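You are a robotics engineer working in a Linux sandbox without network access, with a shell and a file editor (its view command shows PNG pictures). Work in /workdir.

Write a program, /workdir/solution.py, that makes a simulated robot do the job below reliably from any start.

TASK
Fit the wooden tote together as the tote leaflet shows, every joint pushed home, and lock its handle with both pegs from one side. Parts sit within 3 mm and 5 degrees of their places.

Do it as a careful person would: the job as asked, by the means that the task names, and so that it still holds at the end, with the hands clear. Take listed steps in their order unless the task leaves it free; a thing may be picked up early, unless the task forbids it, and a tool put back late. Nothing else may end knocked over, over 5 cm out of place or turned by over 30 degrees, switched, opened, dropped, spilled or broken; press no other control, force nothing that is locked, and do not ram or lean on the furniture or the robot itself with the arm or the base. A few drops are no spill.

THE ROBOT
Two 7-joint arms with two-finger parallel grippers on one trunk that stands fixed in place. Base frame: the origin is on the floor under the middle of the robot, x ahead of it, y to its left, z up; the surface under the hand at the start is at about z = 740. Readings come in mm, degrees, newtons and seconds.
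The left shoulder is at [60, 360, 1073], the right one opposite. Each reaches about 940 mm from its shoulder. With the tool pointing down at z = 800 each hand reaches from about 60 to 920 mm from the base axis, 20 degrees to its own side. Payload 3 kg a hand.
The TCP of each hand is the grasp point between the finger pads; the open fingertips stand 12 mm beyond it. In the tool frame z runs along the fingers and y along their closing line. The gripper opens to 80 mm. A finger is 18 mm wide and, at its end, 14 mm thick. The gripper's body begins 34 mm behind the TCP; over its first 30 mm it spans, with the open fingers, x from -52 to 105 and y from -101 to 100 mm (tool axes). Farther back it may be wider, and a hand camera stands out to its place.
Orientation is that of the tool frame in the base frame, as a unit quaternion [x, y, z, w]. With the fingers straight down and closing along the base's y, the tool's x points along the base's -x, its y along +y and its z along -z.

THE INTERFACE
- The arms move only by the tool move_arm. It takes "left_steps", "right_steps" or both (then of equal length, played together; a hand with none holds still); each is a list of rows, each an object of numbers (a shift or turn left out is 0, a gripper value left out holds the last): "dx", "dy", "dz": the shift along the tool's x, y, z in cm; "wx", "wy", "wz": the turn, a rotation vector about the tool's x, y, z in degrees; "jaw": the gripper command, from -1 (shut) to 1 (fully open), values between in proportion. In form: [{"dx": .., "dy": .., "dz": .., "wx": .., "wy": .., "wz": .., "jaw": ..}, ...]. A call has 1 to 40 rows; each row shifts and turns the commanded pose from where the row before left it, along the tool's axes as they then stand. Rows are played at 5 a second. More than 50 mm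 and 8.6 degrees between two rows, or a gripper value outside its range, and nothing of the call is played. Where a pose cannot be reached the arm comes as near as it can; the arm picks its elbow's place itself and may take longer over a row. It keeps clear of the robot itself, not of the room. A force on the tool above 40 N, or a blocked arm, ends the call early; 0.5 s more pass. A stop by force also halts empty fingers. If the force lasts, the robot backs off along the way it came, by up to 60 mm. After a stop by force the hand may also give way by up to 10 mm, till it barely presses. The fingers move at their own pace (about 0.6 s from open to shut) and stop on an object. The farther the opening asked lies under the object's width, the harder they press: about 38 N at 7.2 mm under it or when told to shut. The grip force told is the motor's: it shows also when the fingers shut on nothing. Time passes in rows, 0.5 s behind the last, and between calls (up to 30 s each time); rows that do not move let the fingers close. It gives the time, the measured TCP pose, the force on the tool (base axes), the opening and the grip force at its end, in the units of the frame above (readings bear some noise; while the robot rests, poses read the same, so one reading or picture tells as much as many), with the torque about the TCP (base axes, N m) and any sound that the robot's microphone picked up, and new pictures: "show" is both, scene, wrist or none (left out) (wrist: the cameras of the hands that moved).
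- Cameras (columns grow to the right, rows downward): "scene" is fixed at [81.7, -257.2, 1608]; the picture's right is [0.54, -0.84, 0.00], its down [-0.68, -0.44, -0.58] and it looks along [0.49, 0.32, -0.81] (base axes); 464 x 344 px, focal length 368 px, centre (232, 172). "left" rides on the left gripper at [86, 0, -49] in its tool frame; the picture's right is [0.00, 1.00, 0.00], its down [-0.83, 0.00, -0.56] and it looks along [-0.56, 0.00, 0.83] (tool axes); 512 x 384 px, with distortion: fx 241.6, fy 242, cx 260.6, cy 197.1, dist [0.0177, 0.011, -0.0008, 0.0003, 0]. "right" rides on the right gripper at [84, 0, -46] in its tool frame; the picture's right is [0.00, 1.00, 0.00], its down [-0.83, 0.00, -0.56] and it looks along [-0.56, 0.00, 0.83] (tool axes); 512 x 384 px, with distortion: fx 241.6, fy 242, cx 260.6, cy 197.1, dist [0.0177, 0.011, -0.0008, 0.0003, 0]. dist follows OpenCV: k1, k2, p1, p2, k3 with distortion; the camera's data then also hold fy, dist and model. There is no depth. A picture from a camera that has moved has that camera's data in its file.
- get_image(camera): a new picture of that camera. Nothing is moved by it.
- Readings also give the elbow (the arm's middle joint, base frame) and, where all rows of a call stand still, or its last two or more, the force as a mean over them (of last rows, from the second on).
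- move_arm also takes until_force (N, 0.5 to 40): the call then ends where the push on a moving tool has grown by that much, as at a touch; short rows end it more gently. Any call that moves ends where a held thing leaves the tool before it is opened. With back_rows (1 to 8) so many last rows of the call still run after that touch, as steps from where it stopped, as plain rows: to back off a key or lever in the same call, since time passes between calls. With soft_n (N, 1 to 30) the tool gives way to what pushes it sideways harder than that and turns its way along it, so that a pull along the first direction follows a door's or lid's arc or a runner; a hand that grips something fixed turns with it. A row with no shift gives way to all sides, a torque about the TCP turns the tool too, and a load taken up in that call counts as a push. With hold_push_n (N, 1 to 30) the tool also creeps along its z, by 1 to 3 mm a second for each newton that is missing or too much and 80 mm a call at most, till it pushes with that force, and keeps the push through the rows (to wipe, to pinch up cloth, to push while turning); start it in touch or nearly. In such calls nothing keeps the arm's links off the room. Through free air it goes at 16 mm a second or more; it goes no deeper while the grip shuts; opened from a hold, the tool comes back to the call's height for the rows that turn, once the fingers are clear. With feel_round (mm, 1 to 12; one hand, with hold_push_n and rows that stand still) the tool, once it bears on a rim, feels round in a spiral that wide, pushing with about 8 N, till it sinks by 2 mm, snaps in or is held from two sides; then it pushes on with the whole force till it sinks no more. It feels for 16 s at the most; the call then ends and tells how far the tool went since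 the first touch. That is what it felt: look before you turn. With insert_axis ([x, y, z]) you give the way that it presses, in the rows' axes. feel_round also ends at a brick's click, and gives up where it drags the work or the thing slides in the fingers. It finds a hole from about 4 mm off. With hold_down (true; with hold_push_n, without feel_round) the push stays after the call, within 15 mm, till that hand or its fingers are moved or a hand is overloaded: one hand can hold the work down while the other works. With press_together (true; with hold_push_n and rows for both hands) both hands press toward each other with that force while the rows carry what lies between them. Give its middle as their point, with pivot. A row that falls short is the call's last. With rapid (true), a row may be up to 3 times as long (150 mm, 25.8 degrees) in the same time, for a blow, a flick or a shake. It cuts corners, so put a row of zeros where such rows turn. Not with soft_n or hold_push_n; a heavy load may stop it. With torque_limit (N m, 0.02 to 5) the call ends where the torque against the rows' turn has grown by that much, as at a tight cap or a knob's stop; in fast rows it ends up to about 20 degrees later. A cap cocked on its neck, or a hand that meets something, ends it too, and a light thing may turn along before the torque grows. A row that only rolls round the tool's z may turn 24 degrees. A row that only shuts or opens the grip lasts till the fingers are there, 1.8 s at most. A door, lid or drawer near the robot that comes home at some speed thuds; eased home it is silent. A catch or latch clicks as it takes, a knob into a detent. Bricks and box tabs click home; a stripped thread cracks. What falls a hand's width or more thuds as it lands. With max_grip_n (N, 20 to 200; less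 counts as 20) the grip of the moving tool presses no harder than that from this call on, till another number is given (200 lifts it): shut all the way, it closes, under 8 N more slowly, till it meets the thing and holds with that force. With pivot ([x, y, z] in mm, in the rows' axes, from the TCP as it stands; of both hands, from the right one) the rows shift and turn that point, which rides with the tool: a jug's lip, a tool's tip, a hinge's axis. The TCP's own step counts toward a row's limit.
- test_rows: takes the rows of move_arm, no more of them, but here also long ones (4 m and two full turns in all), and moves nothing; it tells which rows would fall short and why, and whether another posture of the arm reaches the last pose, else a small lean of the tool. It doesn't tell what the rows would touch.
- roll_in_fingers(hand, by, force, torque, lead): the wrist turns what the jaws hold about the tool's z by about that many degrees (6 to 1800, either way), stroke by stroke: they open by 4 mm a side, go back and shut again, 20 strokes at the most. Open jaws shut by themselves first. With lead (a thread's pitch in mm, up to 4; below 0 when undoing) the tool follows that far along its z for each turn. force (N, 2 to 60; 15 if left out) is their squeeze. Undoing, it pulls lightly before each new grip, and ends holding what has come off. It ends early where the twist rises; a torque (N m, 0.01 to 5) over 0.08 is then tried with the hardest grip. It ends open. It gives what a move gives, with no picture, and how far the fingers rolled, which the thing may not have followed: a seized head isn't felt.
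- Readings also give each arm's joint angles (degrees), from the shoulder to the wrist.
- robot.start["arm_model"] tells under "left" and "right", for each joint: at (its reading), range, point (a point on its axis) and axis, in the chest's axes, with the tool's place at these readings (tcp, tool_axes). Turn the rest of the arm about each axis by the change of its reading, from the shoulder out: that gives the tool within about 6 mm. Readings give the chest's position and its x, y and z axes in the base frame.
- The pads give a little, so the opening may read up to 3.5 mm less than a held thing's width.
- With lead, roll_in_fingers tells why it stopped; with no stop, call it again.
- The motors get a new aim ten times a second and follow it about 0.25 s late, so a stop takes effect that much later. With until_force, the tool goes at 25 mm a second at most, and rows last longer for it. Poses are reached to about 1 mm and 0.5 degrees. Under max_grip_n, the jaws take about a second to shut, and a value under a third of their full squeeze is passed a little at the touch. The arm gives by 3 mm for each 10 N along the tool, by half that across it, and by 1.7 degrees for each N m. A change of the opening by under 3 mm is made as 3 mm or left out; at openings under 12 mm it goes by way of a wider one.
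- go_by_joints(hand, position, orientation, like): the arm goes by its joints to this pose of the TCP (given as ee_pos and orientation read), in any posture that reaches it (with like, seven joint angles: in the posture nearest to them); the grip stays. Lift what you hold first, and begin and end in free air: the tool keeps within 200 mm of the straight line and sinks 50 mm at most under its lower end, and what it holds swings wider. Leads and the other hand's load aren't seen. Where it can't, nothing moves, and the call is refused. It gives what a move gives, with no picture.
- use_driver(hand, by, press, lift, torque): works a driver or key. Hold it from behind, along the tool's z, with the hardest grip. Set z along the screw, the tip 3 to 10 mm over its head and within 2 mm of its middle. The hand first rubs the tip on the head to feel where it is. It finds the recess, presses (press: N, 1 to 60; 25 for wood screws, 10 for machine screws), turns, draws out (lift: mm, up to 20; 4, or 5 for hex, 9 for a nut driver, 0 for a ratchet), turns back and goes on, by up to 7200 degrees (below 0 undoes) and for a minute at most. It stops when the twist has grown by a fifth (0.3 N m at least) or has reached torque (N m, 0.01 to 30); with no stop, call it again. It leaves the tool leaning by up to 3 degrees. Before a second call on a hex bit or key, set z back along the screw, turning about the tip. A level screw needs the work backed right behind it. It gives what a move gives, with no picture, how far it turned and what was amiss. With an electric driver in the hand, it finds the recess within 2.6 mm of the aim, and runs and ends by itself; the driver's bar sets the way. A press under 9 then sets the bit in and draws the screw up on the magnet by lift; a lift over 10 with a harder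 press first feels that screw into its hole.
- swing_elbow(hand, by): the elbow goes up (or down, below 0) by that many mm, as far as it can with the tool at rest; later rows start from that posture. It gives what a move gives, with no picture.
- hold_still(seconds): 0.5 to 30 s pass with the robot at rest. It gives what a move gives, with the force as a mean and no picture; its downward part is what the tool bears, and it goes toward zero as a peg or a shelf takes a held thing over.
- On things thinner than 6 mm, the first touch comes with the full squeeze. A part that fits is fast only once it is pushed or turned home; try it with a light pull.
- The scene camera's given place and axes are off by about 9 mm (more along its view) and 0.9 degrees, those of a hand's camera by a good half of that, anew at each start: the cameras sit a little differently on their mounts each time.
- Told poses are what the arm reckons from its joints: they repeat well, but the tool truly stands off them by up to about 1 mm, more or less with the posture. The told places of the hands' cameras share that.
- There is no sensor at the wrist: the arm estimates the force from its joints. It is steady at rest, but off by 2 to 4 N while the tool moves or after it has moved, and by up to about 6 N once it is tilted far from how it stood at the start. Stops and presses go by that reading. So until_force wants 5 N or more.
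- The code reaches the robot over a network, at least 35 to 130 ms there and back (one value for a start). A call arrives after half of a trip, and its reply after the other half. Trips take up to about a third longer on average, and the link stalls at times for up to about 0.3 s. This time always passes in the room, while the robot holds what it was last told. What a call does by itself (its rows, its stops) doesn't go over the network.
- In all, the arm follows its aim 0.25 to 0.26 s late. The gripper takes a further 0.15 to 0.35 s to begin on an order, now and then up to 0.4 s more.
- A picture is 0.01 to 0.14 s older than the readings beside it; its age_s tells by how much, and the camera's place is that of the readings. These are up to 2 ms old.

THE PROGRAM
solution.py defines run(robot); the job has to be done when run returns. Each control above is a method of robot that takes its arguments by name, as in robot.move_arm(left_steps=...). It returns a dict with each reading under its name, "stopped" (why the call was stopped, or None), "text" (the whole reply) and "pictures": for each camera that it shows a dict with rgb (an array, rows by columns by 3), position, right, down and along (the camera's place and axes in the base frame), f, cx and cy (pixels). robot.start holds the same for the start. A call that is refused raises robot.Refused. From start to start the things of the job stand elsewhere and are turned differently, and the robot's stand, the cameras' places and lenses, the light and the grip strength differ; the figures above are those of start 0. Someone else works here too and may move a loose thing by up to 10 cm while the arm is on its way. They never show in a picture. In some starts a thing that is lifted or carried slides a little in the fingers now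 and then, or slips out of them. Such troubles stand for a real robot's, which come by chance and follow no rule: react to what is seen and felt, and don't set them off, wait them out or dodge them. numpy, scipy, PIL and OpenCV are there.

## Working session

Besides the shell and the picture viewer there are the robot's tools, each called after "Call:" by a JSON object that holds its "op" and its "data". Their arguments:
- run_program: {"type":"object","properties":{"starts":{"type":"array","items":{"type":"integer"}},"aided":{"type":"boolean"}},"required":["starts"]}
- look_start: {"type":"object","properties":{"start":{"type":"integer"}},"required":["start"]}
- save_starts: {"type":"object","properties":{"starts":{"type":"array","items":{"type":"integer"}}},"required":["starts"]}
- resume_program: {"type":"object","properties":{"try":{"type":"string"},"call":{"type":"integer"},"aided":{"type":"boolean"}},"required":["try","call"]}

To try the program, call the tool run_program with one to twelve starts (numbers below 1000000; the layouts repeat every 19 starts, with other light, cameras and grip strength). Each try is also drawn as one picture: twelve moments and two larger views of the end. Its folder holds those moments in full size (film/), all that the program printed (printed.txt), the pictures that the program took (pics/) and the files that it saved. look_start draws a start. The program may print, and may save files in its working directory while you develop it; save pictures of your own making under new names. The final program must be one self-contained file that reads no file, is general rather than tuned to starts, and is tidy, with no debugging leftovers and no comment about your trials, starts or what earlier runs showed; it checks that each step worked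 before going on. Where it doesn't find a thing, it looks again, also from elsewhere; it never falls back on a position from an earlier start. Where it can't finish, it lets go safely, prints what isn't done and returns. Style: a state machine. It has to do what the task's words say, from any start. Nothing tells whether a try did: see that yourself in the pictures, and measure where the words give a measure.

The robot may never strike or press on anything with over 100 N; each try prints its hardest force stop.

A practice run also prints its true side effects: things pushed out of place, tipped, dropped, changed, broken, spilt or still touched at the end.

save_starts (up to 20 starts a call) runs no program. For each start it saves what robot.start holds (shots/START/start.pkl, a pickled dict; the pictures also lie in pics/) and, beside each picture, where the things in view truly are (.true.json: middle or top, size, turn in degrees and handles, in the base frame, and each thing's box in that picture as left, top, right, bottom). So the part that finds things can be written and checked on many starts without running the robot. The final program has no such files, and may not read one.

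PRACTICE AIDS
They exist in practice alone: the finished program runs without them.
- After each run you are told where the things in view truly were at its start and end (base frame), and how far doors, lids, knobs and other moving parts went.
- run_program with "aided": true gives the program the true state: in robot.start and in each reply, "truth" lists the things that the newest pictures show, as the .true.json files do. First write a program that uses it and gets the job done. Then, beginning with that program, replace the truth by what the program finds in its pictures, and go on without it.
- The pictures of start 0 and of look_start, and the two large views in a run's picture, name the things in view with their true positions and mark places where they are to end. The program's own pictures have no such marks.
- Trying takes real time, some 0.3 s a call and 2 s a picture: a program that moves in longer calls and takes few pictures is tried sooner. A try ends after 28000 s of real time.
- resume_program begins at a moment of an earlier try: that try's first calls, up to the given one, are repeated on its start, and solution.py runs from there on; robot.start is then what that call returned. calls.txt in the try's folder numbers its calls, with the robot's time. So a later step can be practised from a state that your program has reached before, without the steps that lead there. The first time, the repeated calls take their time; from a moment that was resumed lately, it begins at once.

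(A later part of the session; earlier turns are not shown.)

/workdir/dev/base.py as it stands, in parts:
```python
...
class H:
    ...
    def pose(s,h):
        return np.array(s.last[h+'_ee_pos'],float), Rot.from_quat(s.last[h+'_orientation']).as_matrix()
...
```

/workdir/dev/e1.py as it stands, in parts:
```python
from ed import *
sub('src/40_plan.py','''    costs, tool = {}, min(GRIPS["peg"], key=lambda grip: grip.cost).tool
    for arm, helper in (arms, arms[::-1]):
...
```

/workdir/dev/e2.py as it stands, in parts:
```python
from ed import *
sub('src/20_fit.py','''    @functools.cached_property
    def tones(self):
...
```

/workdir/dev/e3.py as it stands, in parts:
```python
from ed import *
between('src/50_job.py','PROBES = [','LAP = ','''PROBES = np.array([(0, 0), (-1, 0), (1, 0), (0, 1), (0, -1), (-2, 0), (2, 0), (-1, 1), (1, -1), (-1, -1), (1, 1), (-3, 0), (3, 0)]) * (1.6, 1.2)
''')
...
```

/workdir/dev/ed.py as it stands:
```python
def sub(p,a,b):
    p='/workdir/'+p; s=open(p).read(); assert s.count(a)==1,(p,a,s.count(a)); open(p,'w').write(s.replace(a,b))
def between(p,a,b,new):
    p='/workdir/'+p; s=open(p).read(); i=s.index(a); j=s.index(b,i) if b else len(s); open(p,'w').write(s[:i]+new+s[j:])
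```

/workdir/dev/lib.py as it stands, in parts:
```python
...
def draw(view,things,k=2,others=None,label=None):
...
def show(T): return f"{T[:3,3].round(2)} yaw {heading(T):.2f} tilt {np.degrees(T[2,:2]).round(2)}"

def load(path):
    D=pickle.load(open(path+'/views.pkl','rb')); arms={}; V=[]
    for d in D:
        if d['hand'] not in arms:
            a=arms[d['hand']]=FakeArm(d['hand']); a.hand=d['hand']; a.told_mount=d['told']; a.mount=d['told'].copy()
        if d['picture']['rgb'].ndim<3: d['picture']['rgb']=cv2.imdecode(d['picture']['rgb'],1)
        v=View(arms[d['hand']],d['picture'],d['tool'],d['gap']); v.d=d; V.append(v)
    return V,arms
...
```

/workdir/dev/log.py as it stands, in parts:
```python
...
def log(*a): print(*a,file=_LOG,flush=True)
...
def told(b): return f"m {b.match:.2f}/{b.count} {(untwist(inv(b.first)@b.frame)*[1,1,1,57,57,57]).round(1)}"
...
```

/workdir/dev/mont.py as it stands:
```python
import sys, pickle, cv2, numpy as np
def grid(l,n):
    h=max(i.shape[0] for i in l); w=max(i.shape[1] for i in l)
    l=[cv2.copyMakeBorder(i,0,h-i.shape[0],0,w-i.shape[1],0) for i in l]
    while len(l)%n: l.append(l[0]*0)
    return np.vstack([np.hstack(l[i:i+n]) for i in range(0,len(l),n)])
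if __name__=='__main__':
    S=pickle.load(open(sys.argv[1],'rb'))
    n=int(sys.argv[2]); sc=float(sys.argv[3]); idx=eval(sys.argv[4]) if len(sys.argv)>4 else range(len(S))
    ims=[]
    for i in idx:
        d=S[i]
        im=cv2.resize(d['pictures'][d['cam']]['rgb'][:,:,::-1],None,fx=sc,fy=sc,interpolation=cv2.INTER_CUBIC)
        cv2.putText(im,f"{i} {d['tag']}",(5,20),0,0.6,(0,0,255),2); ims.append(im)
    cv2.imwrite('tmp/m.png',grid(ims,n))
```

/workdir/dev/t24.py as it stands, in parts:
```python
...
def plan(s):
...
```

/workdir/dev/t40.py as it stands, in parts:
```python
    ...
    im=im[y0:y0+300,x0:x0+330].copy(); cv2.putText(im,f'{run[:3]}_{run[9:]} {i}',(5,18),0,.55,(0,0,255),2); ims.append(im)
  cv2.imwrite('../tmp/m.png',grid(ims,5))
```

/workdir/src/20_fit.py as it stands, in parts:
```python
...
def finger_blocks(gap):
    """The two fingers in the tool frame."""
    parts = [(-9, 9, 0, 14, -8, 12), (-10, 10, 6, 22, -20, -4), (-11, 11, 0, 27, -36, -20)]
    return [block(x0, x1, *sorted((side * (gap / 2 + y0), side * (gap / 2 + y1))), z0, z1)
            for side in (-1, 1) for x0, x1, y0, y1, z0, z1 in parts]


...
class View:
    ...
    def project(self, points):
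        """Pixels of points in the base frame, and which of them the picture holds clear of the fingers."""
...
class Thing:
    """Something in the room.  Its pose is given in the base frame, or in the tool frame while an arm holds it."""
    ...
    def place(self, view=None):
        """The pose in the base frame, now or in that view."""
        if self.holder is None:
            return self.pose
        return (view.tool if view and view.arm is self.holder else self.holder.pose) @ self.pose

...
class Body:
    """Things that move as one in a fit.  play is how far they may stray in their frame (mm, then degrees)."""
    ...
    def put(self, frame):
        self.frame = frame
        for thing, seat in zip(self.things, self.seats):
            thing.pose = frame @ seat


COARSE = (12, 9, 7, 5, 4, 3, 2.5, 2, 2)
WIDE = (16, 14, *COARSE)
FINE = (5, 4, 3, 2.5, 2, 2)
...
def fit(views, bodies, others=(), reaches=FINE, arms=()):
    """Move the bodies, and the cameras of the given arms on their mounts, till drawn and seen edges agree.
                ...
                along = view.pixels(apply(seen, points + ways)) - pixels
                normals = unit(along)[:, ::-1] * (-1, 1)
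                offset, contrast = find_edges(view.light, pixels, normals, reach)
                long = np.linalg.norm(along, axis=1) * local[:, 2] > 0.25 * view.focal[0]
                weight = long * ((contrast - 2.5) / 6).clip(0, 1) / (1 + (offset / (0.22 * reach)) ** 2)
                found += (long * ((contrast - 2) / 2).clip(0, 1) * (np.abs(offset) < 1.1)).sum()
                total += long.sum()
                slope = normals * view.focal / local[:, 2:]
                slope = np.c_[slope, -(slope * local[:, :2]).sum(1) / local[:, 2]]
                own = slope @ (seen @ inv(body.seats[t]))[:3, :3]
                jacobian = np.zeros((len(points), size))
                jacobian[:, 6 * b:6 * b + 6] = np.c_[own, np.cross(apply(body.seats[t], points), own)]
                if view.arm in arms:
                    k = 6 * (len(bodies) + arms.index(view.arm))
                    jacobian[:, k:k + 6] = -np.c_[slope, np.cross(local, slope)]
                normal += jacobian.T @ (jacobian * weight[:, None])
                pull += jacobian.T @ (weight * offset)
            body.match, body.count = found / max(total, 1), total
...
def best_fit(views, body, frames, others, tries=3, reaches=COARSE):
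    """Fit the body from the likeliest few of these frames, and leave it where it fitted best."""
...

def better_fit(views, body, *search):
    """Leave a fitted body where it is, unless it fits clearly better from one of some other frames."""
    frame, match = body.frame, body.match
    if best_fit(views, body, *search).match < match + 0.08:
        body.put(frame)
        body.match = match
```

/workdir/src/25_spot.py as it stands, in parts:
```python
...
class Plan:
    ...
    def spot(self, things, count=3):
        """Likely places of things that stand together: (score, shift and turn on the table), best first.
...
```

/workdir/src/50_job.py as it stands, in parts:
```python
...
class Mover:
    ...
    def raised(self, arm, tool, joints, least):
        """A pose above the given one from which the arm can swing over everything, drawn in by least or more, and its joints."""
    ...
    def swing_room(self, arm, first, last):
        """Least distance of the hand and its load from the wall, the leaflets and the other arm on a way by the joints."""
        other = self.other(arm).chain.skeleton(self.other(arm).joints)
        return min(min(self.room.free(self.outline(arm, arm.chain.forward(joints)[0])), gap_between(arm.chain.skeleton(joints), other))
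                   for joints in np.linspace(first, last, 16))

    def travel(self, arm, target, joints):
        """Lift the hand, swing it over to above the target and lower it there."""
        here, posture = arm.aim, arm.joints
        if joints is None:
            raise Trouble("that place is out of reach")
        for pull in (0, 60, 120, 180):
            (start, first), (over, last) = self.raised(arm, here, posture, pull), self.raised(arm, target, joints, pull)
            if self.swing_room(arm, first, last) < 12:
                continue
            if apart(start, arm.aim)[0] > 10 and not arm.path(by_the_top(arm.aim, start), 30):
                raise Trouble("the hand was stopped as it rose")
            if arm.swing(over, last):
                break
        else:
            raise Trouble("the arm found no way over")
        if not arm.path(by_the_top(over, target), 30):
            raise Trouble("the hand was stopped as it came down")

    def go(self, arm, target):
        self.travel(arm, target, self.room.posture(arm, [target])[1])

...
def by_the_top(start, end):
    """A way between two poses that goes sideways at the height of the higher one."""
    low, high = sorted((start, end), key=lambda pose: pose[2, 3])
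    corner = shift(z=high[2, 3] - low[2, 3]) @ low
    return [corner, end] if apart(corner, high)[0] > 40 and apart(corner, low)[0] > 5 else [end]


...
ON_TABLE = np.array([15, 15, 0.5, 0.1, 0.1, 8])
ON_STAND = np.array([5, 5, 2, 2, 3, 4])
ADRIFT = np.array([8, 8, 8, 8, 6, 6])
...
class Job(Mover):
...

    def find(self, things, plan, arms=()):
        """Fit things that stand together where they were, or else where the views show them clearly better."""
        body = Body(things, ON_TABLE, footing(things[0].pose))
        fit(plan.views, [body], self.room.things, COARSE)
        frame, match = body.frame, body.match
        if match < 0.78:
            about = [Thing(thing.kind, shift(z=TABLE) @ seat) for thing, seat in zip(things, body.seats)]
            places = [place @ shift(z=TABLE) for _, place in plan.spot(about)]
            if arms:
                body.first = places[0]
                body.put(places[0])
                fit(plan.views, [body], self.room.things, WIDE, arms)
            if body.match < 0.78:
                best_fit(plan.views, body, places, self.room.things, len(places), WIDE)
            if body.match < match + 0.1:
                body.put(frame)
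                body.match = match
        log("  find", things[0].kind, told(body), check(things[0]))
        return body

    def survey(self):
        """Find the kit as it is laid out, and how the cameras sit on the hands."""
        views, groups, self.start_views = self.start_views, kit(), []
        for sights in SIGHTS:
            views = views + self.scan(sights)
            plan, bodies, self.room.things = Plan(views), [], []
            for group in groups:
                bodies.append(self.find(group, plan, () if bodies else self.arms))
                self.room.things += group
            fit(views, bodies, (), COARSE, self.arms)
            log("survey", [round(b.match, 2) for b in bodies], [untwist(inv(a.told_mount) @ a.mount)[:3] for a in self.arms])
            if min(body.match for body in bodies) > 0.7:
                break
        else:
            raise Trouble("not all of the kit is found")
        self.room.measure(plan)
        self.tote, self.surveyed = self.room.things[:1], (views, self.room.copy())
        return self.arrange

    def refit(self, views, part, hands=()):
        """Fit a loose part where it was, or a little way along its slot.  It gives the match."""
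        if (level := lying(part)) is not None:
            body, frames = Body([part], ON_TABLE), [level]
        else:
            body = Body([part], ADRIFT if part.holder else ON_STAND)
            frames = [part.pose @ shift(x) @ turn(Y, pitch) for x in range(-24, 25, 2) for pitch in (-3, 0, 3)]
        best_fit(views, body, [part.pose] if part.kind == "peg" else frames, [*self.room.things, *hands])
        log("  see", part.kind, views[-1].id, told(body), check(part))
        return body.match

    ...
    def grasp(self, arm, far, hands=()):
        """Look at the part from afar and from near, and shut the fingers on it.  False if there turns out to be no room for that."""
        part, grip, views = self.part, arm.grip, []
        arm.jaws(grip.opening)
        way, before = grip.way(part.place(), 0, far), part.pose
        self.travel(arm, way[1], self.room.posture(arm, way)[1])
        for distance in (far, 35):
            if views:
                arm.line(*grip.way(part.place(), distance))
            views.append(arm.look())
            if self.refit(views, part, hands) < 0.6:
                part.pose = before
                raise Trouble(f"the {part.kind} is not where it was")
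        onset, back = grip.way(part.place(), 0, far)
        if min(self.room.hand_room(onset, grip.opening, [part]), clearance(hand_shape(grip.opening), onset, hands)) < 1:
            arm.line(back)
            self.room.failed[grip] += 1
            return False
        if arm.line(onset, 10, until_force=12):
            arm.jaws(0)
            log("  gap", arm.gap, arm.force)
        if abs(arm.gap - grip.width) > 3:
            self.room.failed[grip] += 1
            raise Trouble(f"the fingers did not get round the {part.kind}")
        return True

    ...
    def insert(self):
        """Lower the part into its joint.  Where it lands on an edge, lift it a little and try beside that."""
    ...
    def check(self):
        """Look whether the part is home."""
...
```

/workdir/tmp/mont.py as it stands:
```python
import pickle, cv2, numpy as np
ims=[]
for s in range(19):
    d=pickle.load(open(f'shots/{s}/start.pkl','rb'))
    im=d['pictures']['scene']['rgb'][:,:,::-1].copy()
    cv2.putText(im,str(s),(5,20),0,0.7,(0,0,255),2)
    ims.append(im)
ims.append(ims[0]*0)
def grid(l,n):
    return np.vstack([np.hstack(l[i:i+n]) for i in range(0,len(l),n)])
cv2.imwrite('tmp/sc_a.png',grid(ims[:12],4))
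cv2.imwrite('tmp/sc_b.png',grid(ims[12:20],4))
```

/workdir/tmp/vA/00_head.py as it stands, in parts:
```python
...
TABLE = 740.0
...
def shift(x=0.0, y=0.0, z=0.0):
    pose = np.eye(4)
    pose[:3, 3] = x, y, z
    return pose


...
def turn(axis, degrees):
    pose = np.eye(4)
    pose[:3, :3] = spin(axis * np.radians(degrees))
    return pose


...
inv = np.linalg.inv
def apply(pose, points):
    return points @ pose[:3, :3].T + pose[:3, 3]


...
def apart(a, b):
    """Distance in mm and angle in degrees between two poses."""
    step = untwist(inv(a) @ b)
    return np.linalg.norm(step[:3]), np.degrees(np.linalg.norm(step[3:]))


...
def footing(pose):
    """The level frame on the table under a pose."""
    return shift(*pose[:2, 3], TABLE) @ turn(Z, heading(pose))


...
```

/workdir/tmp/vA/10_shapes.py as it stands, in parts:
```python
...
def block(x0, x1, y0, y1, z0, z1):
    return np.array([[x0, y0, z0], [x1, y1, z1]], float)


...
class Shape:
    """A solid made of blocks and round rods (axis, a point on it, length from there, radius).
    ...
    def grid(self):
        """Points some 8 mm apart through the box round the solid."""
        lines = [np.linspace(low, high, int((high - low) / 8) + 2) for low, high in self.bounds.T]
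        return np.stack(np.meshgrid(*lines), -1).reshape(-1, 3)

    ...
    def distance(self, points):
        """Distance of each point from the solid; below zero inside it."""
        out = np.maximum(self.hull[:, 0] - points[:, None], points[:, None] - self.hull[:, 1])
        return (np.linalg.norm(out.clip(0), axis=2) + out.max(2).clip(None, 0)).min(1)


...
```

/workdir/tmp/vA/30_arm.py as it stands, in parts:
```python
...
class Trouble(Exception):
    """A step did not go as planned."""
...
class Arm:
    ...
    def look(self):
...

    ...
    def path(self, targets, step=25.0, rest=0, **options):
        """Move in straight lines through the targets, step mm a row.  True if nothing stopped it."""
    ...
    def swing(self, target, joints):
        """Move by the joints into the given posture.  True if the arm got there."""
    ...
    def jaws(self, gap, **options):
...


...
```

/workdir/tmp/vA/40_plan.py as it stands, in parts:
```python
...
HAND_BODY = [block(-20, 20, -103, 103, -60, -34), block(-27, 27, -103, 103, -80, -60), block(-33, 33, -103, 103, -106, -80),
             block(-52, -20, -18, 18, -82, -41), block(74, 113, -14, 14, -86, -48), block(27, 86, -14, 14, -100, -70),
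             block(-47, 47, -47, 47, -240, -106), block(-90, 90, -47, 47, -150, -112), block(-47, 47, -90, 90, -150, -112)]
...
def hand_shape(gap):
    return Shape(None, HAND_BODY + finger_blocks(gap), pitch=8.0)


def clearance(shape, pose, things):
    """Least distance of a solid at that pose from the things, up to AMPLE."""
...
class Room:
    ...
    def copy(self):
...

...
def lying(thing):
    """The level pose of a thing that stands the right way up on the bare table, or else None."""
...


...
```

```bash
cd /workdir && cat src/25_spot.py; grep -E "find|survey|Trouble" runs/050_start103/log.txt | sed -n '25,34p' | cut -c1-150; cd dev; cat > t42.py <<'EOF'
from lib import *
V,A=load('/workdir/runs/050_start103'); ims=[]
T=[Thing(k,p) for k,p in V[40].d['things']]
lid=Thing('lid',shift(805,345,746)@turn(Z,-5))
for i,v in enumerate(V[:14]):
    v.arm.mount=[w for w in V[30:] if w.arm is v.arm][0].d['mount']
    c,ok=v.project(lid.pose[None,:3,3])
    if not ok[0]: continue
    b=Body([copy.copy(lid)],ON_TABLE); fit([v],[b],[],FINE); print(i,b.match,b.count,show(b.frame))
    im=draw(v,[lid],3); x0=int(np.clip(c[0,0]-60,0,390))*3; y0=int(np.clip(c[0,1]-55,0,270))*3; im=im[y0:y0+330,x0:x0+360].copy(); cv2.putText(im,str(i),(5,18),0,.6,(0,0,255),2); ims.append(im)
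cv2.imwrite('../tmp/m.png',grid(ims,4))
EOF
python t42.py
```

```text
# ---------------------------------------------------------------- searching the pictures

CELL = 4.0
WORKTOP = (280, 1000, -460, 860)        # the searched area: x from, to, y from, to
LOOKS = {"pine": ("pine", "orange"), "orange": ("orange", "pine"), "red": ("red",), "brown": ("brown",)}    # what a paint may be taken for


class Plan:
    """What some views show on level grids over an area of the table."""

    def __init__(self, views, area=WORKTOP):
        self.views, self.levels = views, {}
        self.xs, self.ys = np.arange(area[0], area[1], CELL), np.arange(area[2], area[3], CELL)

    def shares(self, paint, height):
        """For each cell at that height: the weight of the views that show the paint there, and of all that show the cell."""
        if height not in self.levels:
            cells = np.stack(np.meshgrid(self.xs, self.ys, height, indexing="ij"), -1).reshape(-1, 3)
            shares = np.zeros((len(PAINTS), len(cells)), np.float32)
            for view in self.views:
                pixels, shown = view.project(cells)
                if view.load:
                    shown &= ~view.load.hides(view, cells, -2)
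                columns, rows = np.rint(pixels[shown]).astype(int).T
                shares[view.paints[rows, columns], shown] += unit(view.camera[:3, 3] - cells[shown])[:, 2] ** 4
            self.levels[height] = shares.reshape(-1, len(self.xs), len(self.ys))
        return self.levels[height][list(PAINTS).index(paint)], self.levels[height].sum(0)

    def spot(self, things, count=3):
        """Likely places of things that stand together: (score, shift and turn on the table), best first.

        The things are given as they would rest about the origin.  A place scores where the views show
        the paint of each top face on that face, and at least one view shows another paint beside it.
        """
        boxes = [(np.sort(apply(thing.pose, box), 0), "brown" if thing.kind == "lid" and k > 1 else thing.shape.paint)
                 for thing in things for k, box in enumerate(thing.shape.hull)]
        half = int(max(np.linalg.norm(np.abs(box[:, :2]).max(0)) for box, _ in boxes) / CELL) + 5
        steps = CELL * np.arange(-half, half + 1)
        cells = np.stack(np.meshgrid(steps, steps, indexing="ij"), -1)
        terms, covered, weight = [], np.zeros(cells.shape[:2], bool), 0
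        for top, paint in sorted({(round(box[1, 2]), paint) for box, paint in boxes}, reverse=True):
            away = np.min([np.maximum(box[0, :2] - cells, cells - box[1, :2]).max(2) for box, own in boxes
                           if own == paint and round(box[1, 2]) >= top], 0)
            inside, outside = (away <= 0) & ~covered, (away > 4) & (away < 16) & ~covered
            covered |= inside
            if inside.sum() > 15:
                painted, seen = self.shares(paint, top - 2)
                worth = np.float32(inside.sum() ** 0.25)
                terms.append((painted / (seen + 0.03), inside * worth / np.float32(inside.sum())))
                terms.append((-((painted + 0.02) / (seen + 0.04)) ** 3, outside * worth / np.float32(outside.sum())))
                weight += worth
        size = [cv2.getOptimalDFTSize(len(axis) + half) for axis in (self.xs, self.ys)]
        spectra = [fft.rfft2(evidence, size) for evidence, _ in terms]
        best, best_turn = np.full((len(self.xs), len(self.ys)), -1.0), 0
        for degrees in range(0, 360, 6):
            warp = cv2.getRotationMatrix2D((half, half), degrees + 180, 1)
            total = sum(spectrum * fft.rfft2(cv2.warpAffine(pattern, warp, pattern.shape), size) for spectrum, (_, pattern) in zip(spectra, terms))
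            score = fft.irfft2(total, size)[half:half + len(self.xs), half:half + len(self.ys)] / weight
            best_turn, best = np.where(score > best, degrees, best_turn), np.maximum(score, best)
        places = []
        for _ in range(count):
            i, j = np.unravel_index(best.argmax(), best.shape)
            places.append((best[i, j], shift(self.xs[i], self.ys[j]) @ turn(Z, best_turn[i, j])))
            best[max(i - 5, 0):i + 6, max(j - 5, 0):j + 6] = -1
        return places

    def bare(self):
        """The middles of the cells where the bare table is seen."""
        cells = np.stack(np.meshgrid(self.xs, self.ys, indexing="ij"), -1)
        return cells[ndimage.binary_opening(self.shares("table", TABLE)[0] > 0)]

    def wall(self):
        """How far to the left the table top is seen to reach."""
        table = self.shares("table", TABLE)[0] > 0
        return self.ys[np.nonzero(table.sum(0) > 20)[0].max(initial=0)]

    def leaflet(self):
        """How far ahead the foot of the leaflets stands."""
        painted, seen = self.shares("white", TABLE)
        white = ndimage.binary_opening(painted > 0.7 * seen, np.ones((3, 8))) & (self.xs[:, None] > 650)
        return self.xs[np.nonzero(white.sum(1) > 25)[0].min(initial=len(self.xs) - 1)] - CELL


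class Cloud:
    """For each point in a box, how the views speak for (1) or against (-1) a part's paint that no known thing accounts for."""

    def __init__(self, views, part, room, box, pitch):
        self.shape, self.corner, self.pitch = part.shape, box[0], pitch
        known, table = [thing for thing in room.things if thing is not part], room.box()[:, :2]
        cells = np.stack(np.meshgrid(*[np.arange(low, high, pitch) for low, high in box.T], indexing="ij"), -1)
        self.cells = cells.reshape(-1, 3)
        ayes, noes = np.zeros((2, len(self.cells)))
        for view in views:
            pixels, shown = view.project(self.cells)
            for thing in known:
                shown[shown] = ~thing.hides(view, self.cells[shown], -2)
            columns, rows = np.rint(pixels[shown]).astype(int).T
            painted = shown.copy()
            painted[shown] = np.isin(view.paints[rows, columns], [list(PAINTS).index(paint) for paint in LOOKS[part.shape.paint]])
            noes += shown & ~painted
            rays = self.cells - view.camera[:3, 3]
            feet = self.cells + rays * (self.cells[:, 2:] - TABLE) / (-rays[:, 2:]).clip(1)
            painted &= ((feet[:, :2] > table[0]) & (feet[:, :2] < table[1])).all(1)
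            for thing in known:
                if thing.shape.paint in LOOKS[part.shape.paint]:
                    painted[painted] = ~thing.hides(view, feet[painted], -3)
            ayes += painted
        votes = ((ayes - 2 * noes) / (ayes + noes + 1)).clip(-1, 1)
        for thing in known:
            local = apply(inv(thing.place()), self.cells)
            near = ((local > thing.shape.bounds[0]) & (local < thing.shape.bounds[1])).all(1)
            near[near] = thing.shape.distance(local[near]) < -1.5
            votes[near] = -1
        self.votes = votes.reshape(cells.shape[:3])

    def lumps(self, earlier):
        """The middles of the thickest lumps of the paint that an earlier cloud did not have."""
        new = self.votes - ndimage.maximum_filter(earlier.votes, 3).clip(0.3)
        mass = ndimage.gaussian_filter(new.clip(0), self.shape.radius / 6 / self.pitch, mode="constant").ravel()
        for _ in range(3):
            if mass.max() > 0:
                yield (middle := self.cells[mass.argmax()])
                mass[np.linalg.norm((self.cells - middle)[:, :2], axis=1) < self.shape.radius] = 0

    def poses(self):
        """Poses in which the part lies well within the paint, by a random search: some free ones, and some flat on the table."""
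        random, middle = np.random.default_rng(0), self.shape.bounds.mean(0)
        points = self.shape.grid[self.shape.distance(self.shape.grid) < 0.5] - middle
        points = 0.94 * random.permutation(points)[:250]

        def worth(places, turns):
            at = (places[:, None] + points @ turns.as_matrix().transpose(0, 2, 1) - self.corner) / self.pitch
            return ndimage.map_coordinates(self.votes, at.reshape(-1, 3).T, order=1, cval=-1).reshape(len(places), -1).mean(1)

        odds = self.votes.ravel().clip(0) ** 4 + 1e-9
        places, turns = random.choice(self.cells, 8000, p=odds / odds.sum()), Rotation.random(8000, random)
        worths = worth(places, turns)
        for keep, size in zip(np.geomspace(600, 100, 70).astype(int), np.geomspace(7, 0.5, 70)):
            best = np.argsort(-worths)[:keep]
            places, turns, worths = places[best], turns[best], worths[best]
            steps = random.normal(0, size, (keep, 6)) * (random.random((keep, 6)) < 0.5)
            trial = places + steps[:, :3], turns * Rotation.from_rotvec(steps[:, 3:] / (self.shape.bounds[1] - middle)[[2, 0, 0]])
            better = (found := worth(*trial)) > worths
            places[better], turns[better], worths[better] = trial[0][better], trial[1][better], found[better]

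        def best_of(places, turns, count):
            poses = []
            for k in np.argsort(-worth(places, turns)):
                pose = twist(np.r_[places[k], turns[k].as_rotvec()]) @ shift(*-middle)
                if len(poses) < count and all(np.abs(apply(pose, points) - apply(other, points)).max() > 8 for other in poses):
                    poses.append(pose)
            return poses

        poses, headings = best_of(places, turns, 12), np.arctan2(*turns.apply(X).T[1::-1])
        for roll in np.arange(4) * np.pi / 2:
            flat = Rotation.from_rotvec(headings[:, None] * Z) * Rotation.from_rotvec(roll * X)
            heights = TABLE + np.abs(flat.as_matrix()[:, 2]) @ (self.shape.bounds[1] - middle)
            poses += best_of(np.c_[places[:, :2], heights], flat, 3)
        return poses


def kit():
    """The things as they are laid out, in groups that stand together about the origin."""
    board = TABLE + 20
    return [
        [Thing("floor", shift(z=TABLE + 18))],
        [Thing("long stand", shift(z=TABLE)), *[Thing("divider", shift(0, y, board)) for y in (-77, -27)],
         *[Thing("end", shift(0, y, board)) for y in (25, 77)]],
        [Thing("short stand", shift(z=TABLE)), *[Thing("side", shift(0, y, board)) for y in (-26, 26)]],
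        [Thing("peg rest", shift(z=TABLE)), *[Thing("peg", shift(-27, y, board)) for y in (-24.5, 24.5)]],
        [Thing("lid", shift(z=TABLE + 6))],
        [Thing("handle", shift(z=TABLE + 15))],
    ]


  find floor m 0.91/3989 [-0.1 -0.   0.1 -0.   0.   0. ] true-est [0.6 0.5 0.9]
  find long stand m 0.78/6217 [ 0.  0.  0.  0. -0. -0.] 
  find short stand m 0.89/5916 [ 0.1  0.   0.1 -0.1 -0.1  0.1] true-est [0.3 0.7 0.7]
  find peg rest m 0.81/2380 [ 0.1 -0.   0.2 -0.  -0.  -0.1] true-est [0.  1.1 0.6]
  find lid m 0.73/1446 [-186.2   10.3   -3.2   -0.1    0.1  127.9] true-est [ 0.3 -0.  -1.2]
  find handle m 0.92/1896 [ 0.3  0.  -0.   0.  -0.  -0. ] true-est [0.  1.4 0.5]
survey [np.float64(0.92), np.float64(0.81), np.float64(0.89), np.float64(0.82), np.float64(0.74), np.float64(0.92)] [array([-4.88,  0.86,  2.17]), arr
0 0.8044547664309011 206 [804.84 345.71 745.97] yaw -4.66 tilt [-0.    0.01]
2 0.7853658536585366 205 [805.24 345.69 745.98] yaw -4.51 tilt [0.   0.01]
3 0.7951707106370193 182 [804.63 345.79 746.02] yaw -4.61 tilt [ 0.01 -0.  ]
4 0.7 140 [804.89 345.3  745.93] yaw -4.24 tilt [-0.01  0.01]
5 0.7550200294045841 136 [805.04 345.64 745.94] yaw -4.28 tilt [-0.  0.]
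6 0.7095238095238096 210 [804.69 345.75 745.88] yaw -4.76 tilt [-0.   -0.01]
8 0.7681100975652659 161 [804.96 345.74 746.  ] yaw -4.58 tilt [ 0.01 -0.  ]
9 0.8241936743676246 143 [805.46 345.64 745.95] yaw -4.66 tilt [-0.01  0.  ]
10 0.7650273224043715 183 [805.02 345.35 745.93] yaw -4.67 tilt [ 0.01 -0.  ]
```

View /workdir/tmp/m.png

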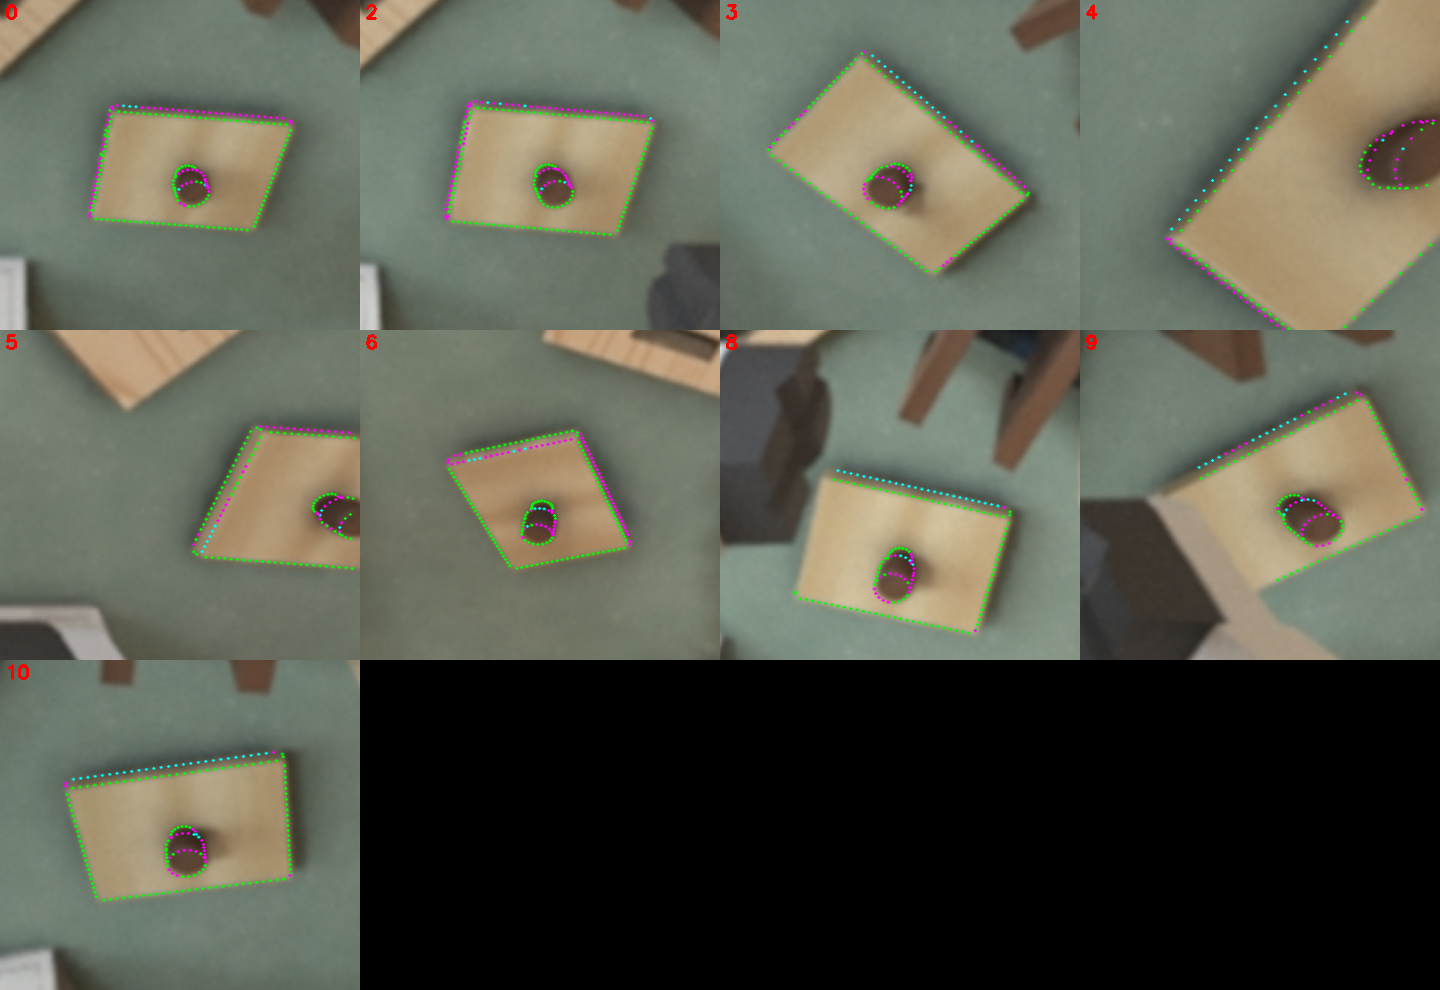

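```bash
cd /workdir && awk '/^choose divider/{f=1} /Trouble: the divider/{exit} f' runs/050_start102/log.txt | tac | awk '{print} /^choose divider/{exit}' | tac | cut -c1-130 | head -48; echo ...;  awk '/Trouble: the divider/{f=1} f' runs/050_start102/log.txt | grep -vE "^  (see|find) " | cut -c1-130 | head -32
```

```text
choose divider left 7.1 ((36, 0, 49), 0, 35, 0, 0) 23
== fetch t=332.2 real=300
  see divider 47 m 1.00/154 [ 0.5 -0.6 -0.5 -0.7  0.4 -0. ] true-est [0.2 0.1 0.4]
  see divider 48 m 1.00/237 [ 0.1  0.  -0.1  0.  -0.1 -0. ] true-est [0.2 0.2 0.5]
  gap 11.6 [ 2.1  0.8 -2.9]
  in hand 49 m 0.99/48 [-0.4  0.3 -0.3  0.  -0.2 -0. ] 11.6
  stand m 0.76/343 [ 0.7 -0.3 -0.3  0.1 -0.1  0. ]
== bring t=355.6 real=315
== align t=360.3 real=320
  in hand 50 m 0.94/52 [-1.6  0.4 -0.6  0.  -0.  -0. ] 11.6
  tote m 0.84/819 [-0.6 -0.6 -0.6 -0.2  0.  -0.4] true-est [ 0.8 -0.7  0.6]
  in hand 51 m 0.94/50 [-2.8  0.4 -0.9  0.   0.3 -0. ] 11.6
  tote m 0.85/1490 [-0.6 -0.6 -0.6 -0.2 -0.  -0.4] true-est [ 0.7 -0.7  0.6]
  askew [ 1.13 -0.51  0.75 -0.12 -0.24 -0.14]
  in hand 52 m 0.95/50 [-4.1  0.4 -1.5  0.   0.3  0. ] 11.6
  tote m 0.84/2157 [-0.5 -0.6 -0.6 -0.1 -0.  -0.4] true-est [ 0.7 -0.7  0.6]
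  askew [ 1.53  0.1   0.7   0.02  0.2  -0.05]
    from [ 0.37  1.02 58.77]
== insert t=370.5 real=331
     [ 6.   0.  52.3] [ 6.14  0.43 52.93] [-0.2 -1.9 -1.3] 0.0
     [ 6.  0. 47.] [ 6.15  0.41 47.38] [-0.9 -1.5 -0.4] 0.2
     [ 0.   0.  24.3] [ 1.23  0.65 26.62] [0.9 0.7 3.1] 3.8
     [ 0.  0. 31.] [ 0.03  0.74 30.97] [-0.5 -0.7 -1.5] -0.7
  in hand 53 m 0.92/52 [-4.8  0.4 -2.4  0.   0.4 -0.1] 11.6
     [ 0.8  0.  24.3] [ 0.94  0.72 27.41] [-1.2  1.   5.9] 5.9
     [ 0.8  0.  31. ] [ 1.35  0.64 31.51] [-0.2  0.6 -2.5] -0.7
  in hand 54 m 0.90/52 [-5.7  0.4 -2.9  0.   0.5 -0.1] 11.6
     [-0.8  0.  24.3] [-0.33  0.32 27.09] [0.1 1.3 5.8] 5.6
     [-0.8  0.  31. ] [-0.47  0.63 31.51] [ 0.5 -0.4 -2.2] -0.5
  in hand 55 m 0.90/50 [-6.6  0.4 -3.6  0.   0.5 -0.1] 11.6
     [ 0.   0.4 24.3] [ 0.59  0.78 27.31] [-0.5 -0.2  4.4] 5.1
     [ 0.   0.4 31. ] [ 0.3   1.12 31.94] [-0.2 -1.  -2.3] -0.2
  in hand 56 m 0.92/50 [-7.5  0.4 -4.3  0.   0.5 -0.1] 11.6
     [ 0.  -0.4 24.3] [ 0.63  0.16 27.37] [-1.1  0.6  6.4] 6.1
     [ 0.  -0.4 31. ] [ 0.86  0.28 31.24] [-0.   0.1 -1.9] -0.7
  in hand 57 m 0.92/50 [-8.7  0.4 -4.8  0.   0.7 -0.1] 11.6
     [ 1.6  0.  24.3] [ 2.25  0.46 27.04] [-0.4  1.1  6. ] 5.6
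     [ 1.6  0.  31. ] [ 2.51  0.67 31.81] [-0.3  0.9 -2.6] -0.4
  in hand 58 m 0.89/49 [-9.8  0.4 -5.6  0.   1.  -0. ] 11.6
     [-1.6  0.  24.3] [-0.99  0.6  27.12] [0.4 1.  5. ] 5.2
     [-1.6  0.  31. ] [-0.83  0.73 32.  ] [-0.2  0.3 -2.1] 0.0
  in hand 59 m 0.86/49 [-11.1   0.4  -6.3   0.    1.2  -0. ] 11.6
     [ 0.8  0.4 24.3] [ 2.01  1.01 26.98] [-0.4  0.1  4.9] 5.0
     [ 0.8  0.4 31. ] [ 1.17  0.86 31.72] [ 0.   0.  -3.1] -0.8
  in hand 60 m 0.83/48 [-12.3   0.4  -6.8   0.    1.6  -0.1] 11.6
     [-0.8 -0.4 24.3] [-0.2   0.41 27.26] [0.8 0.2 3.6] 4.7
     [-0.8 -0.4 31. ] [-0.14  0.33 31.98] [ 0.  -1.  -3.6] -0.7
  in hand 61 m 0.89/47 [-13.5   0.4  -7.8   0.    1.5  -0. ] 11.6
...
Trouble: the divider did not go in
== recover t=421.4 real=400
== search t=432.1 real=414
  in hand 64 m 0.89/44 [-16.3   0.4 -11.5   0.    1.   -0.1] 11.6
  in hand 65 m 0.94/47 [-17.1   0.4 -12.9   0.   -1.    0. ] 11.6
  in hand 66 m 0.91/43 [-18.7   0.4 -13.9   0.    0.    0. ] 11.6
  hunt peg 1 70 m 0.74/311 [-0.6 -0.5 -0.3  0.1  1.9 -2.7] [ 443.37 -138.99  759.82] yaw -6.55 tilt [-1.86  0.06] true-est [ 1.3 -
== choose t=479.9 real=470
== set_down t=479.9 real=472
    STOP left stopped in row 9 (left hand): the force on the tool changed by as much as was asked; the commanded pose now lies on 
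== search t=499.5 real=490
  hunt divider 24 73 m 0.90/860 [-26.6   0.1   0.    0.1   0.1   0.1] [600.36 211.9  739.75] yaw -29.78 tilt [-0.1   0.08] true-es
  hunt divider 1 79 m 0.80/570 [ 0.8  0.2  0.4  0.7 -0.3 -0.2] [601.11 211.67 740.17] yaw -30.00 tilt [0.15 0.79] true-est [-0.8  
  hunt peg 24 73 m 0.87/255 [ 0.8 -0.6  2.6 -8.5 -9.9 -5.4] [ 444.31 -139.03  761.06] yaw -7.95 tilt [2.02 0.44] true-est [ 0.4 -0
  hunt peg 1 82 m 0.81/336 [-0.5 -0.4 -0.7  0.   1.6 -0.5] [ 443.75 -139.32  760.34] yaw -8.41 tilt [0.38 0.48] true-est [ 1.  -0.
== choose t=576.0 real=537
choose divider left 5.0 ((26, 0, 49), 0, 45, 0, 0) 10
== fetch t=576.0 real=539
  gap 11.6 [ 2.8 -1.1 -0.5]
  in hand 87 m 0.98/51 [ 0.1  0.4 -0.1  0.   0.1 -0.1] 11.6
== bring t=599.2 real=554
== align t=603.9 real=559
  in hand 88 m 0.98/51 [-1.   0.4 -0.1  0.   1.1 -0.1] 11.6
  tote m 0.82/744 [-0.5 -0.2 -0.5 -0.2  0.1  0. ] true-est [0.8 0.1 0.5]
  in hand 89 m 0.97/51 [-1.5  0.4  0.2  0.   1.6 -0.1] 11.6
  tote m 0.80/1364 [-0.5 -0.2 -0.6 -0.2  0.   0. ] true-est [0.8 0.2 0.6]
  askew [ 0.65  0.43  0.17 -0.11 -0.4  -0.03]
  in hand 90 m 0.98/51 [-1.6  0.4  0.3  0.   1.7 -0.1] 11.6
  tote m 0.79/1997 [-0.5 -0.2 -0.6 -0.2 -0.   0. ] true-est [0.8 0.2 0.6]
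  askew [ 0.39  0.67 -0.08 -0.   -0.    0.07]
    from [-0.16 -0.48 58.91]
== insert t=614.0 real=569
```

```bash
cd /workdir/dev && cat > t43.py <<'EOF'
from lib import *
ims=[]
for a in sys.argv[3:]:
    run,i=a.split(':'); V,A=load('/workdir/runs/'+run); v=V[int(i)]; v.arm.mount=v.d['mount']
    T=[Thing(k,p) for k,p in v.d['things']]; t=min(T[1:],key=lambda t:t.shape.distance(apply(inv(t.pose),v.tool[None,:3,3]))[0])
    ims.append(draw(v,[t],float(sys.argv[2]),label=a))
cv2.imwrite('../tmp/m.png',grid(ims,int(sys.argv[1])))
EOF
python t43.py 3 1.1 050_start102:49 050_start102:52 050_start102:58 050_start102:88 050_start102:30 050_start102:38
```

```text
(no output)
```

View /workdir/tmp/m.png

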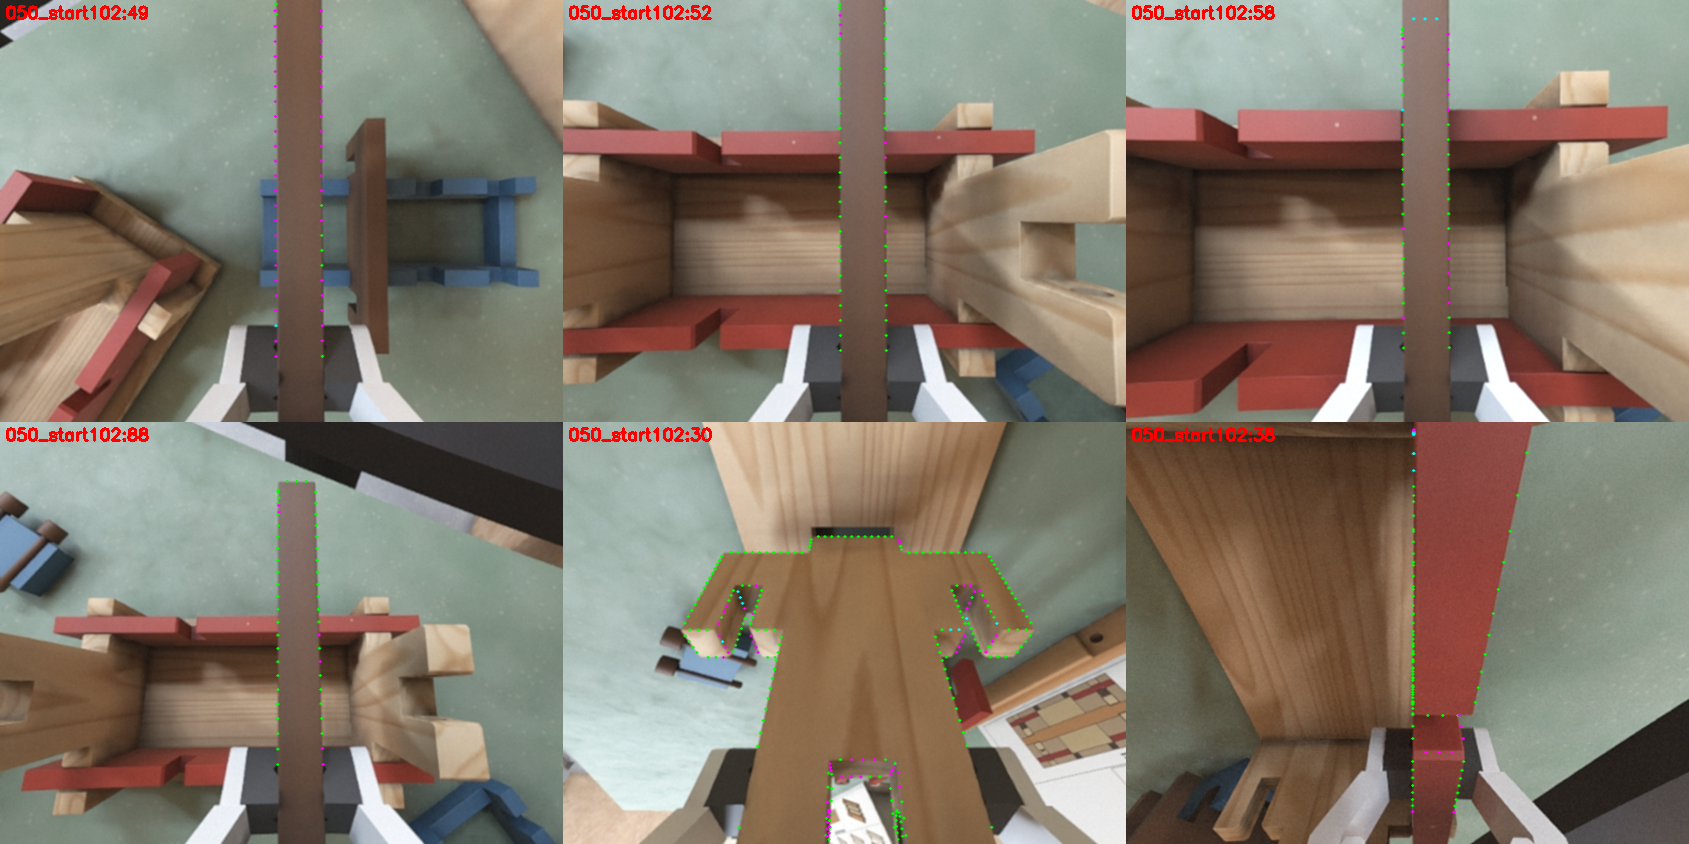

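```bash
cd /workdir && python - <<'EOF'
import sys; sys.path.insert(0,'dev')
from ed import *
sub('src/20_fit.py','''                slope = np.c_[slope, -(slope * local[:, :2]).sum(1) / local[:, 2]]
''','''                slope, runs = np.c_[slope, -(slope * local[:, :2]).sum(1) / local[:, 2]], ways @ seen[:3, :3].T
                slope -= runs * (slope * runs).sum(1, keepdims=True)        # an edge tells nothing of a shift along itself
''')
sub('src/20_fit.py','''def better_fit(views, body, *search):''','''def agreement(view, thing, others):
    """The match of a thing in one view, just as it stands."""
    body = Body([thing], np.zeros(6))
    fit([view], [body], others, (2,))
    return body.match if body.count > 30 else 1.0


def better_fit(views, body, *search):''')
sub('src/40_plan.py','''    return Shape(None, HAND_BODY + finger_blocks(gap), pitch=8.0)''','''    """The hand, with the space that its fingers sweep as they shut."""
    return Shape(None, [*HAND_BODY, *finger_blocks(gap), block(-9, 9, -gap / 2 - 1, gap / 2 + 1, -8, 12)], pitch=8.0)''')
between('src/50_job.py','    def travel(self, arm, target, joints):','    def go(self','''    def swing_over(self, arm, target, joints):
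        """Lift the hand and swing it to above the target."""
        here, posture = arm.aim, arm.joints
        if joints is None:
            raise Trouble("that place is out of reach")
        for pull in (0, 60, 120, 180):
            (start, first), (over, last) = self.raised(arm, here, posture, pull), self.raised(arm, target, joints, pull)
            if self.swing_room(arm, first, last) < 12:
                continue
            if apart(start, arm.aim)[0] > 10 and not arm.path(by_the_top(arm.aim, start), 30):
                raise Trouble("the hand was stopped as it rose")
            if arm.swing(over, last):
                return
        raise Trouble("the arm found no way over")

    def come_down(self, arm, target):
        if not arm.path(by_the_top(arm.aim, target), 30):
            raise Trouble("the hand was stopped as it came down")

    def travel(self, arm, target, joints):
        self.swing_over(arm, target, joints)
        self.come_down(arm, target)

''')
between('src/50_job.py','        """Look at the part from afar and from near','        onset, back = grip.way','''        """Look at the part on the way down to it, and shut the fingers on it.  False if there turns out to be no room for that."""
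        part, grip = self.part, arm.grip
        arm.jaws(grip.opening)
        way, before = grip.way(part.place(), 0, far), part.pose
        self.swing_over(arm, way[1], self.room.posture(arm, way)[1])
        views = [arm.look()]
        for distance in (far, 35):
            self.come_down(arm, *grip.way(part.place(), distance))
            views.append(arm.look())
            if self.refit(views, part, hands) < 0.6 or agreement(views[-1], part, [*self.room.things, *hands]) < 0.5:
                part.pose = before
                raise Trouble(f"the {part.kind} is not where it was")
''')
between('src/50_job.py','    def find(self, things, plan, arms=()):','    def survey(self):','''    def find(self, things, plan, arms=()):
        """Fit things that stand together where they were, or else where the views show them clearly better."""
        body, others = Body(things, ON_TABLE, footing(things[0].pose)), [thing for thing in self.room.things if thing not in things]
        fit(plan.views, [body], others, COARSE)
        polish(plan.views, body, others)
        frame, match = body.frame, body.match
        if match < 0.78:
            about = [Thing(thing.kind, shift(z=TABLE) @ seat) for thing, seat in zip(things, body.seats)]
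            places = [place @ shift(z=TABLE) for _, place in plan.spot(about, 6)]
            places = sorted(places, key=lambda place: clearance(things[0].shape, place @ body.seats[0], others) < -5)[:3]
            if arms:
                body.first = places[0]
                body.put(places[0])
                fit(plan.views, [body], others, WIDE, arms)
            if body.match < 0.78:
                polish(plan.views, best_fit(plan.views, body, places, others, len(places), WIDE), others)
            if body.match < match + 0.1:
                body.put(frame)
                body.match = match
        log("  find", things[0].kind, told(body), check(things[0]))
        return body

''')
sub('src/20_fit.py','''        body.put(frame)
        body.match = match
''','''        body.put(frame)
        body.match = match


def polish(views, body, others):
    """Try a body on the table a little aside and further along its length, where only its ends tell the difference."""
    if 0.4 < body.match < 0.88:
        frames = [body.frame @ shift(x, y) for x in range(-40, 41, 2) for y in (-2, 0, 2)]
        better_fit(views, body, frames, others, 4, FINE[2:])
''')
sub('src/50_job.py','''            fit(views, bodies, (), COARSE, self.arms)
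''','''            fit(views, bodies, (), COARSE, self.arms)
            for body in bodies:
                polish(views, body, self.room.things)
            fit(views, bodies, (), FINE[2:], self.arms)
''')
sub('src/50_job.py','if min(body.match for body in bodies) > 0.7:','if min(body.match for body in bodies) > 0.66:')
between('src/50_job.py','        if (level := lying(part)) is not None:\n            body, frames','        log("  see"','''        others = [*self.room.things, *hands]
        if (level := lying(part)) is not None:
            body = best_fit(views, Body([part], ON_TABLE), [level], others)
            polish(views, body, others)
        else:
            frames = [part.pose @ shift(x) @ turn(Y, pitch) for x in range(-24, 25, 2) for pitch in (-3, 0, 3)]
            body = Body([part], ADRIFT if part.holder else ON_STAND)
            fit(views, [body], others, COARSE)
            if part.kind != "peg":
                better_fit(views, body, frames, others)
''')
EOF
cat dev/t39.py | head -40; ls shots | wc -l; cat dev/t24.py | head -50
```

```text
import sys,glob,re
src=sys.argv[1]
s=open('lib.py').read().replace("'/workdir/src/*.py'",repr(src+'/*.py')); exec(s)
N={'peg':'locking peg'}
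def err(t,tr):
    c=apply(t.pose,t.shape.bounds.mean(0)); L=[np.array(x['centre']) for x in tr if x['name']==N.get(t.kind,'tote '+t.kind)]
    return min((p-c for p in L),key=np.linalg.norm) if L else None
M=collections.defaultdict(list); Er=collections.defaultdict(list); t0=time.time()
for run in ('045_start66','045_start70','045_start77','046_start71','046_start72','046_start73'):
    V,A=load('/workdir/runs/'+run); arms=list(A.values())
    G=kit(); T=[Thing(k,p) for k,p in V[9].d['things']] if run not in('045_start66','045_start70','046_start72') else [Thing(k,p) for k,p in V[8].d['things']]
    B=[];i=0
    for g in G:
        b=Body(g,ON_TABLE,footing(g[0].pose)); b.first=footing(T[i].pose); b.put(b.first); i+=len(g); B.append(b)
    for a in arms: a.mount=[v for v in V[8:] if v.arm is a][0].d['mount'].copy()
    fit(V[:8],B,(),COARSE,arms); M['survey']+=[b.match for b in B]
    for l in open(f'/workdir/runs/{run}/log.txt'):
        m=re.match(r'  (see|seated) (\w+ )?(\d+) m',l)
        if not m or 'floor' in l: continue
        i=int(m.group(3))
        if i+1>=len(V): continue
        v=V[i]; T=[Thing(k,p) for k,p in V[i+1].d['things']]
        t=min((t for t in T if t.shape.paint!='blue' and t.kind!='floor' and (not m.group(2) or t.kind==m.group(2).strip())),key=lambda t:np.linalg.norm((t.pose-v.tool)[:2,3]))
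        if m.group(1)=='see':
            t.pose=min((p for k,p in v.d['things'] if k==t.kind),key=lambda p:np.linalg.norm((p-v.tool)[:2,3])); b=Body([t],ON_STAND); key='see '+t.kind
        else:
            F=T[0]; on=[u for u in T if u is F or u.shape.paint!='blue' and any(apart(F.pose@s,u.pose)[0]<8 for s in SEATS[u.kind])]; b=Body(on,NUDGED); key='tote'; t=F
        fit([v],[b],T,COARSE); M[key].append(b.match); e=err(t,v.d['truth'])
        if e is not None and np.abs(e).max()<6: Er[key].append(e)
for k in M: print(k,len(M[k]),np.round([np.mean(M[k]),np.percentile(M[k],10)],2),np.mean(Er[k],0) if Er[k] else '',np.std(Er[k],0) if Er[k] else '')
print(time.time()-t0)
19
from lib import *
A=fake_arms()
def plan(s):
    r=true_scene(s); t0=time.time()
    J=object.__new__(Job); J.room=r; J.arms=A; J.tote=r.things[:1]; J.drags=0; J.part=None
    out=[]
    QUIET.append(1)
    while J.arrange()==J.drag:
        out.append(f'drag {J.way[:2].round()}'); J.drags+=1; J.part.pose=shift(*J.way)@J.part.pose
    out.append(f'({time.time()-t0:.0f}s)')
    while J.loose():
        try: st=J.choose()
        except Trouble as e: out.append('TROUBLE '+str(e)); break
        if st==J.drag:
            p=plan_press(r,dict.fromkeys(A,0),J.part,[shift(*J.way)@J.part.pose,J.part.pose])
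            out.append(f'DRAG {J.part.kind} {J.way[:2].round()} {p[1].hand} {p[0]:.1f} slant {180-slant(J.part.pose@p[2]):.0f}'); J.part.pose=shift(*J.way)@J.part.pose; continue
        c=plan_step(r,A,J.tote,J.part.kind)[0][2][0]
        if c>6 or J.part.kind=='peg': out.append(f'{J.part.kind} {J.arm.hand[0]} {c:.1f} {J.arm.grip.name[1:]}')
        J.part.pose=J.home(); J.tote.append(J.part)
    print(s,' | '.join(out),flush=True)
for s in map(int,sys.argv[1:]): plan(s)
```

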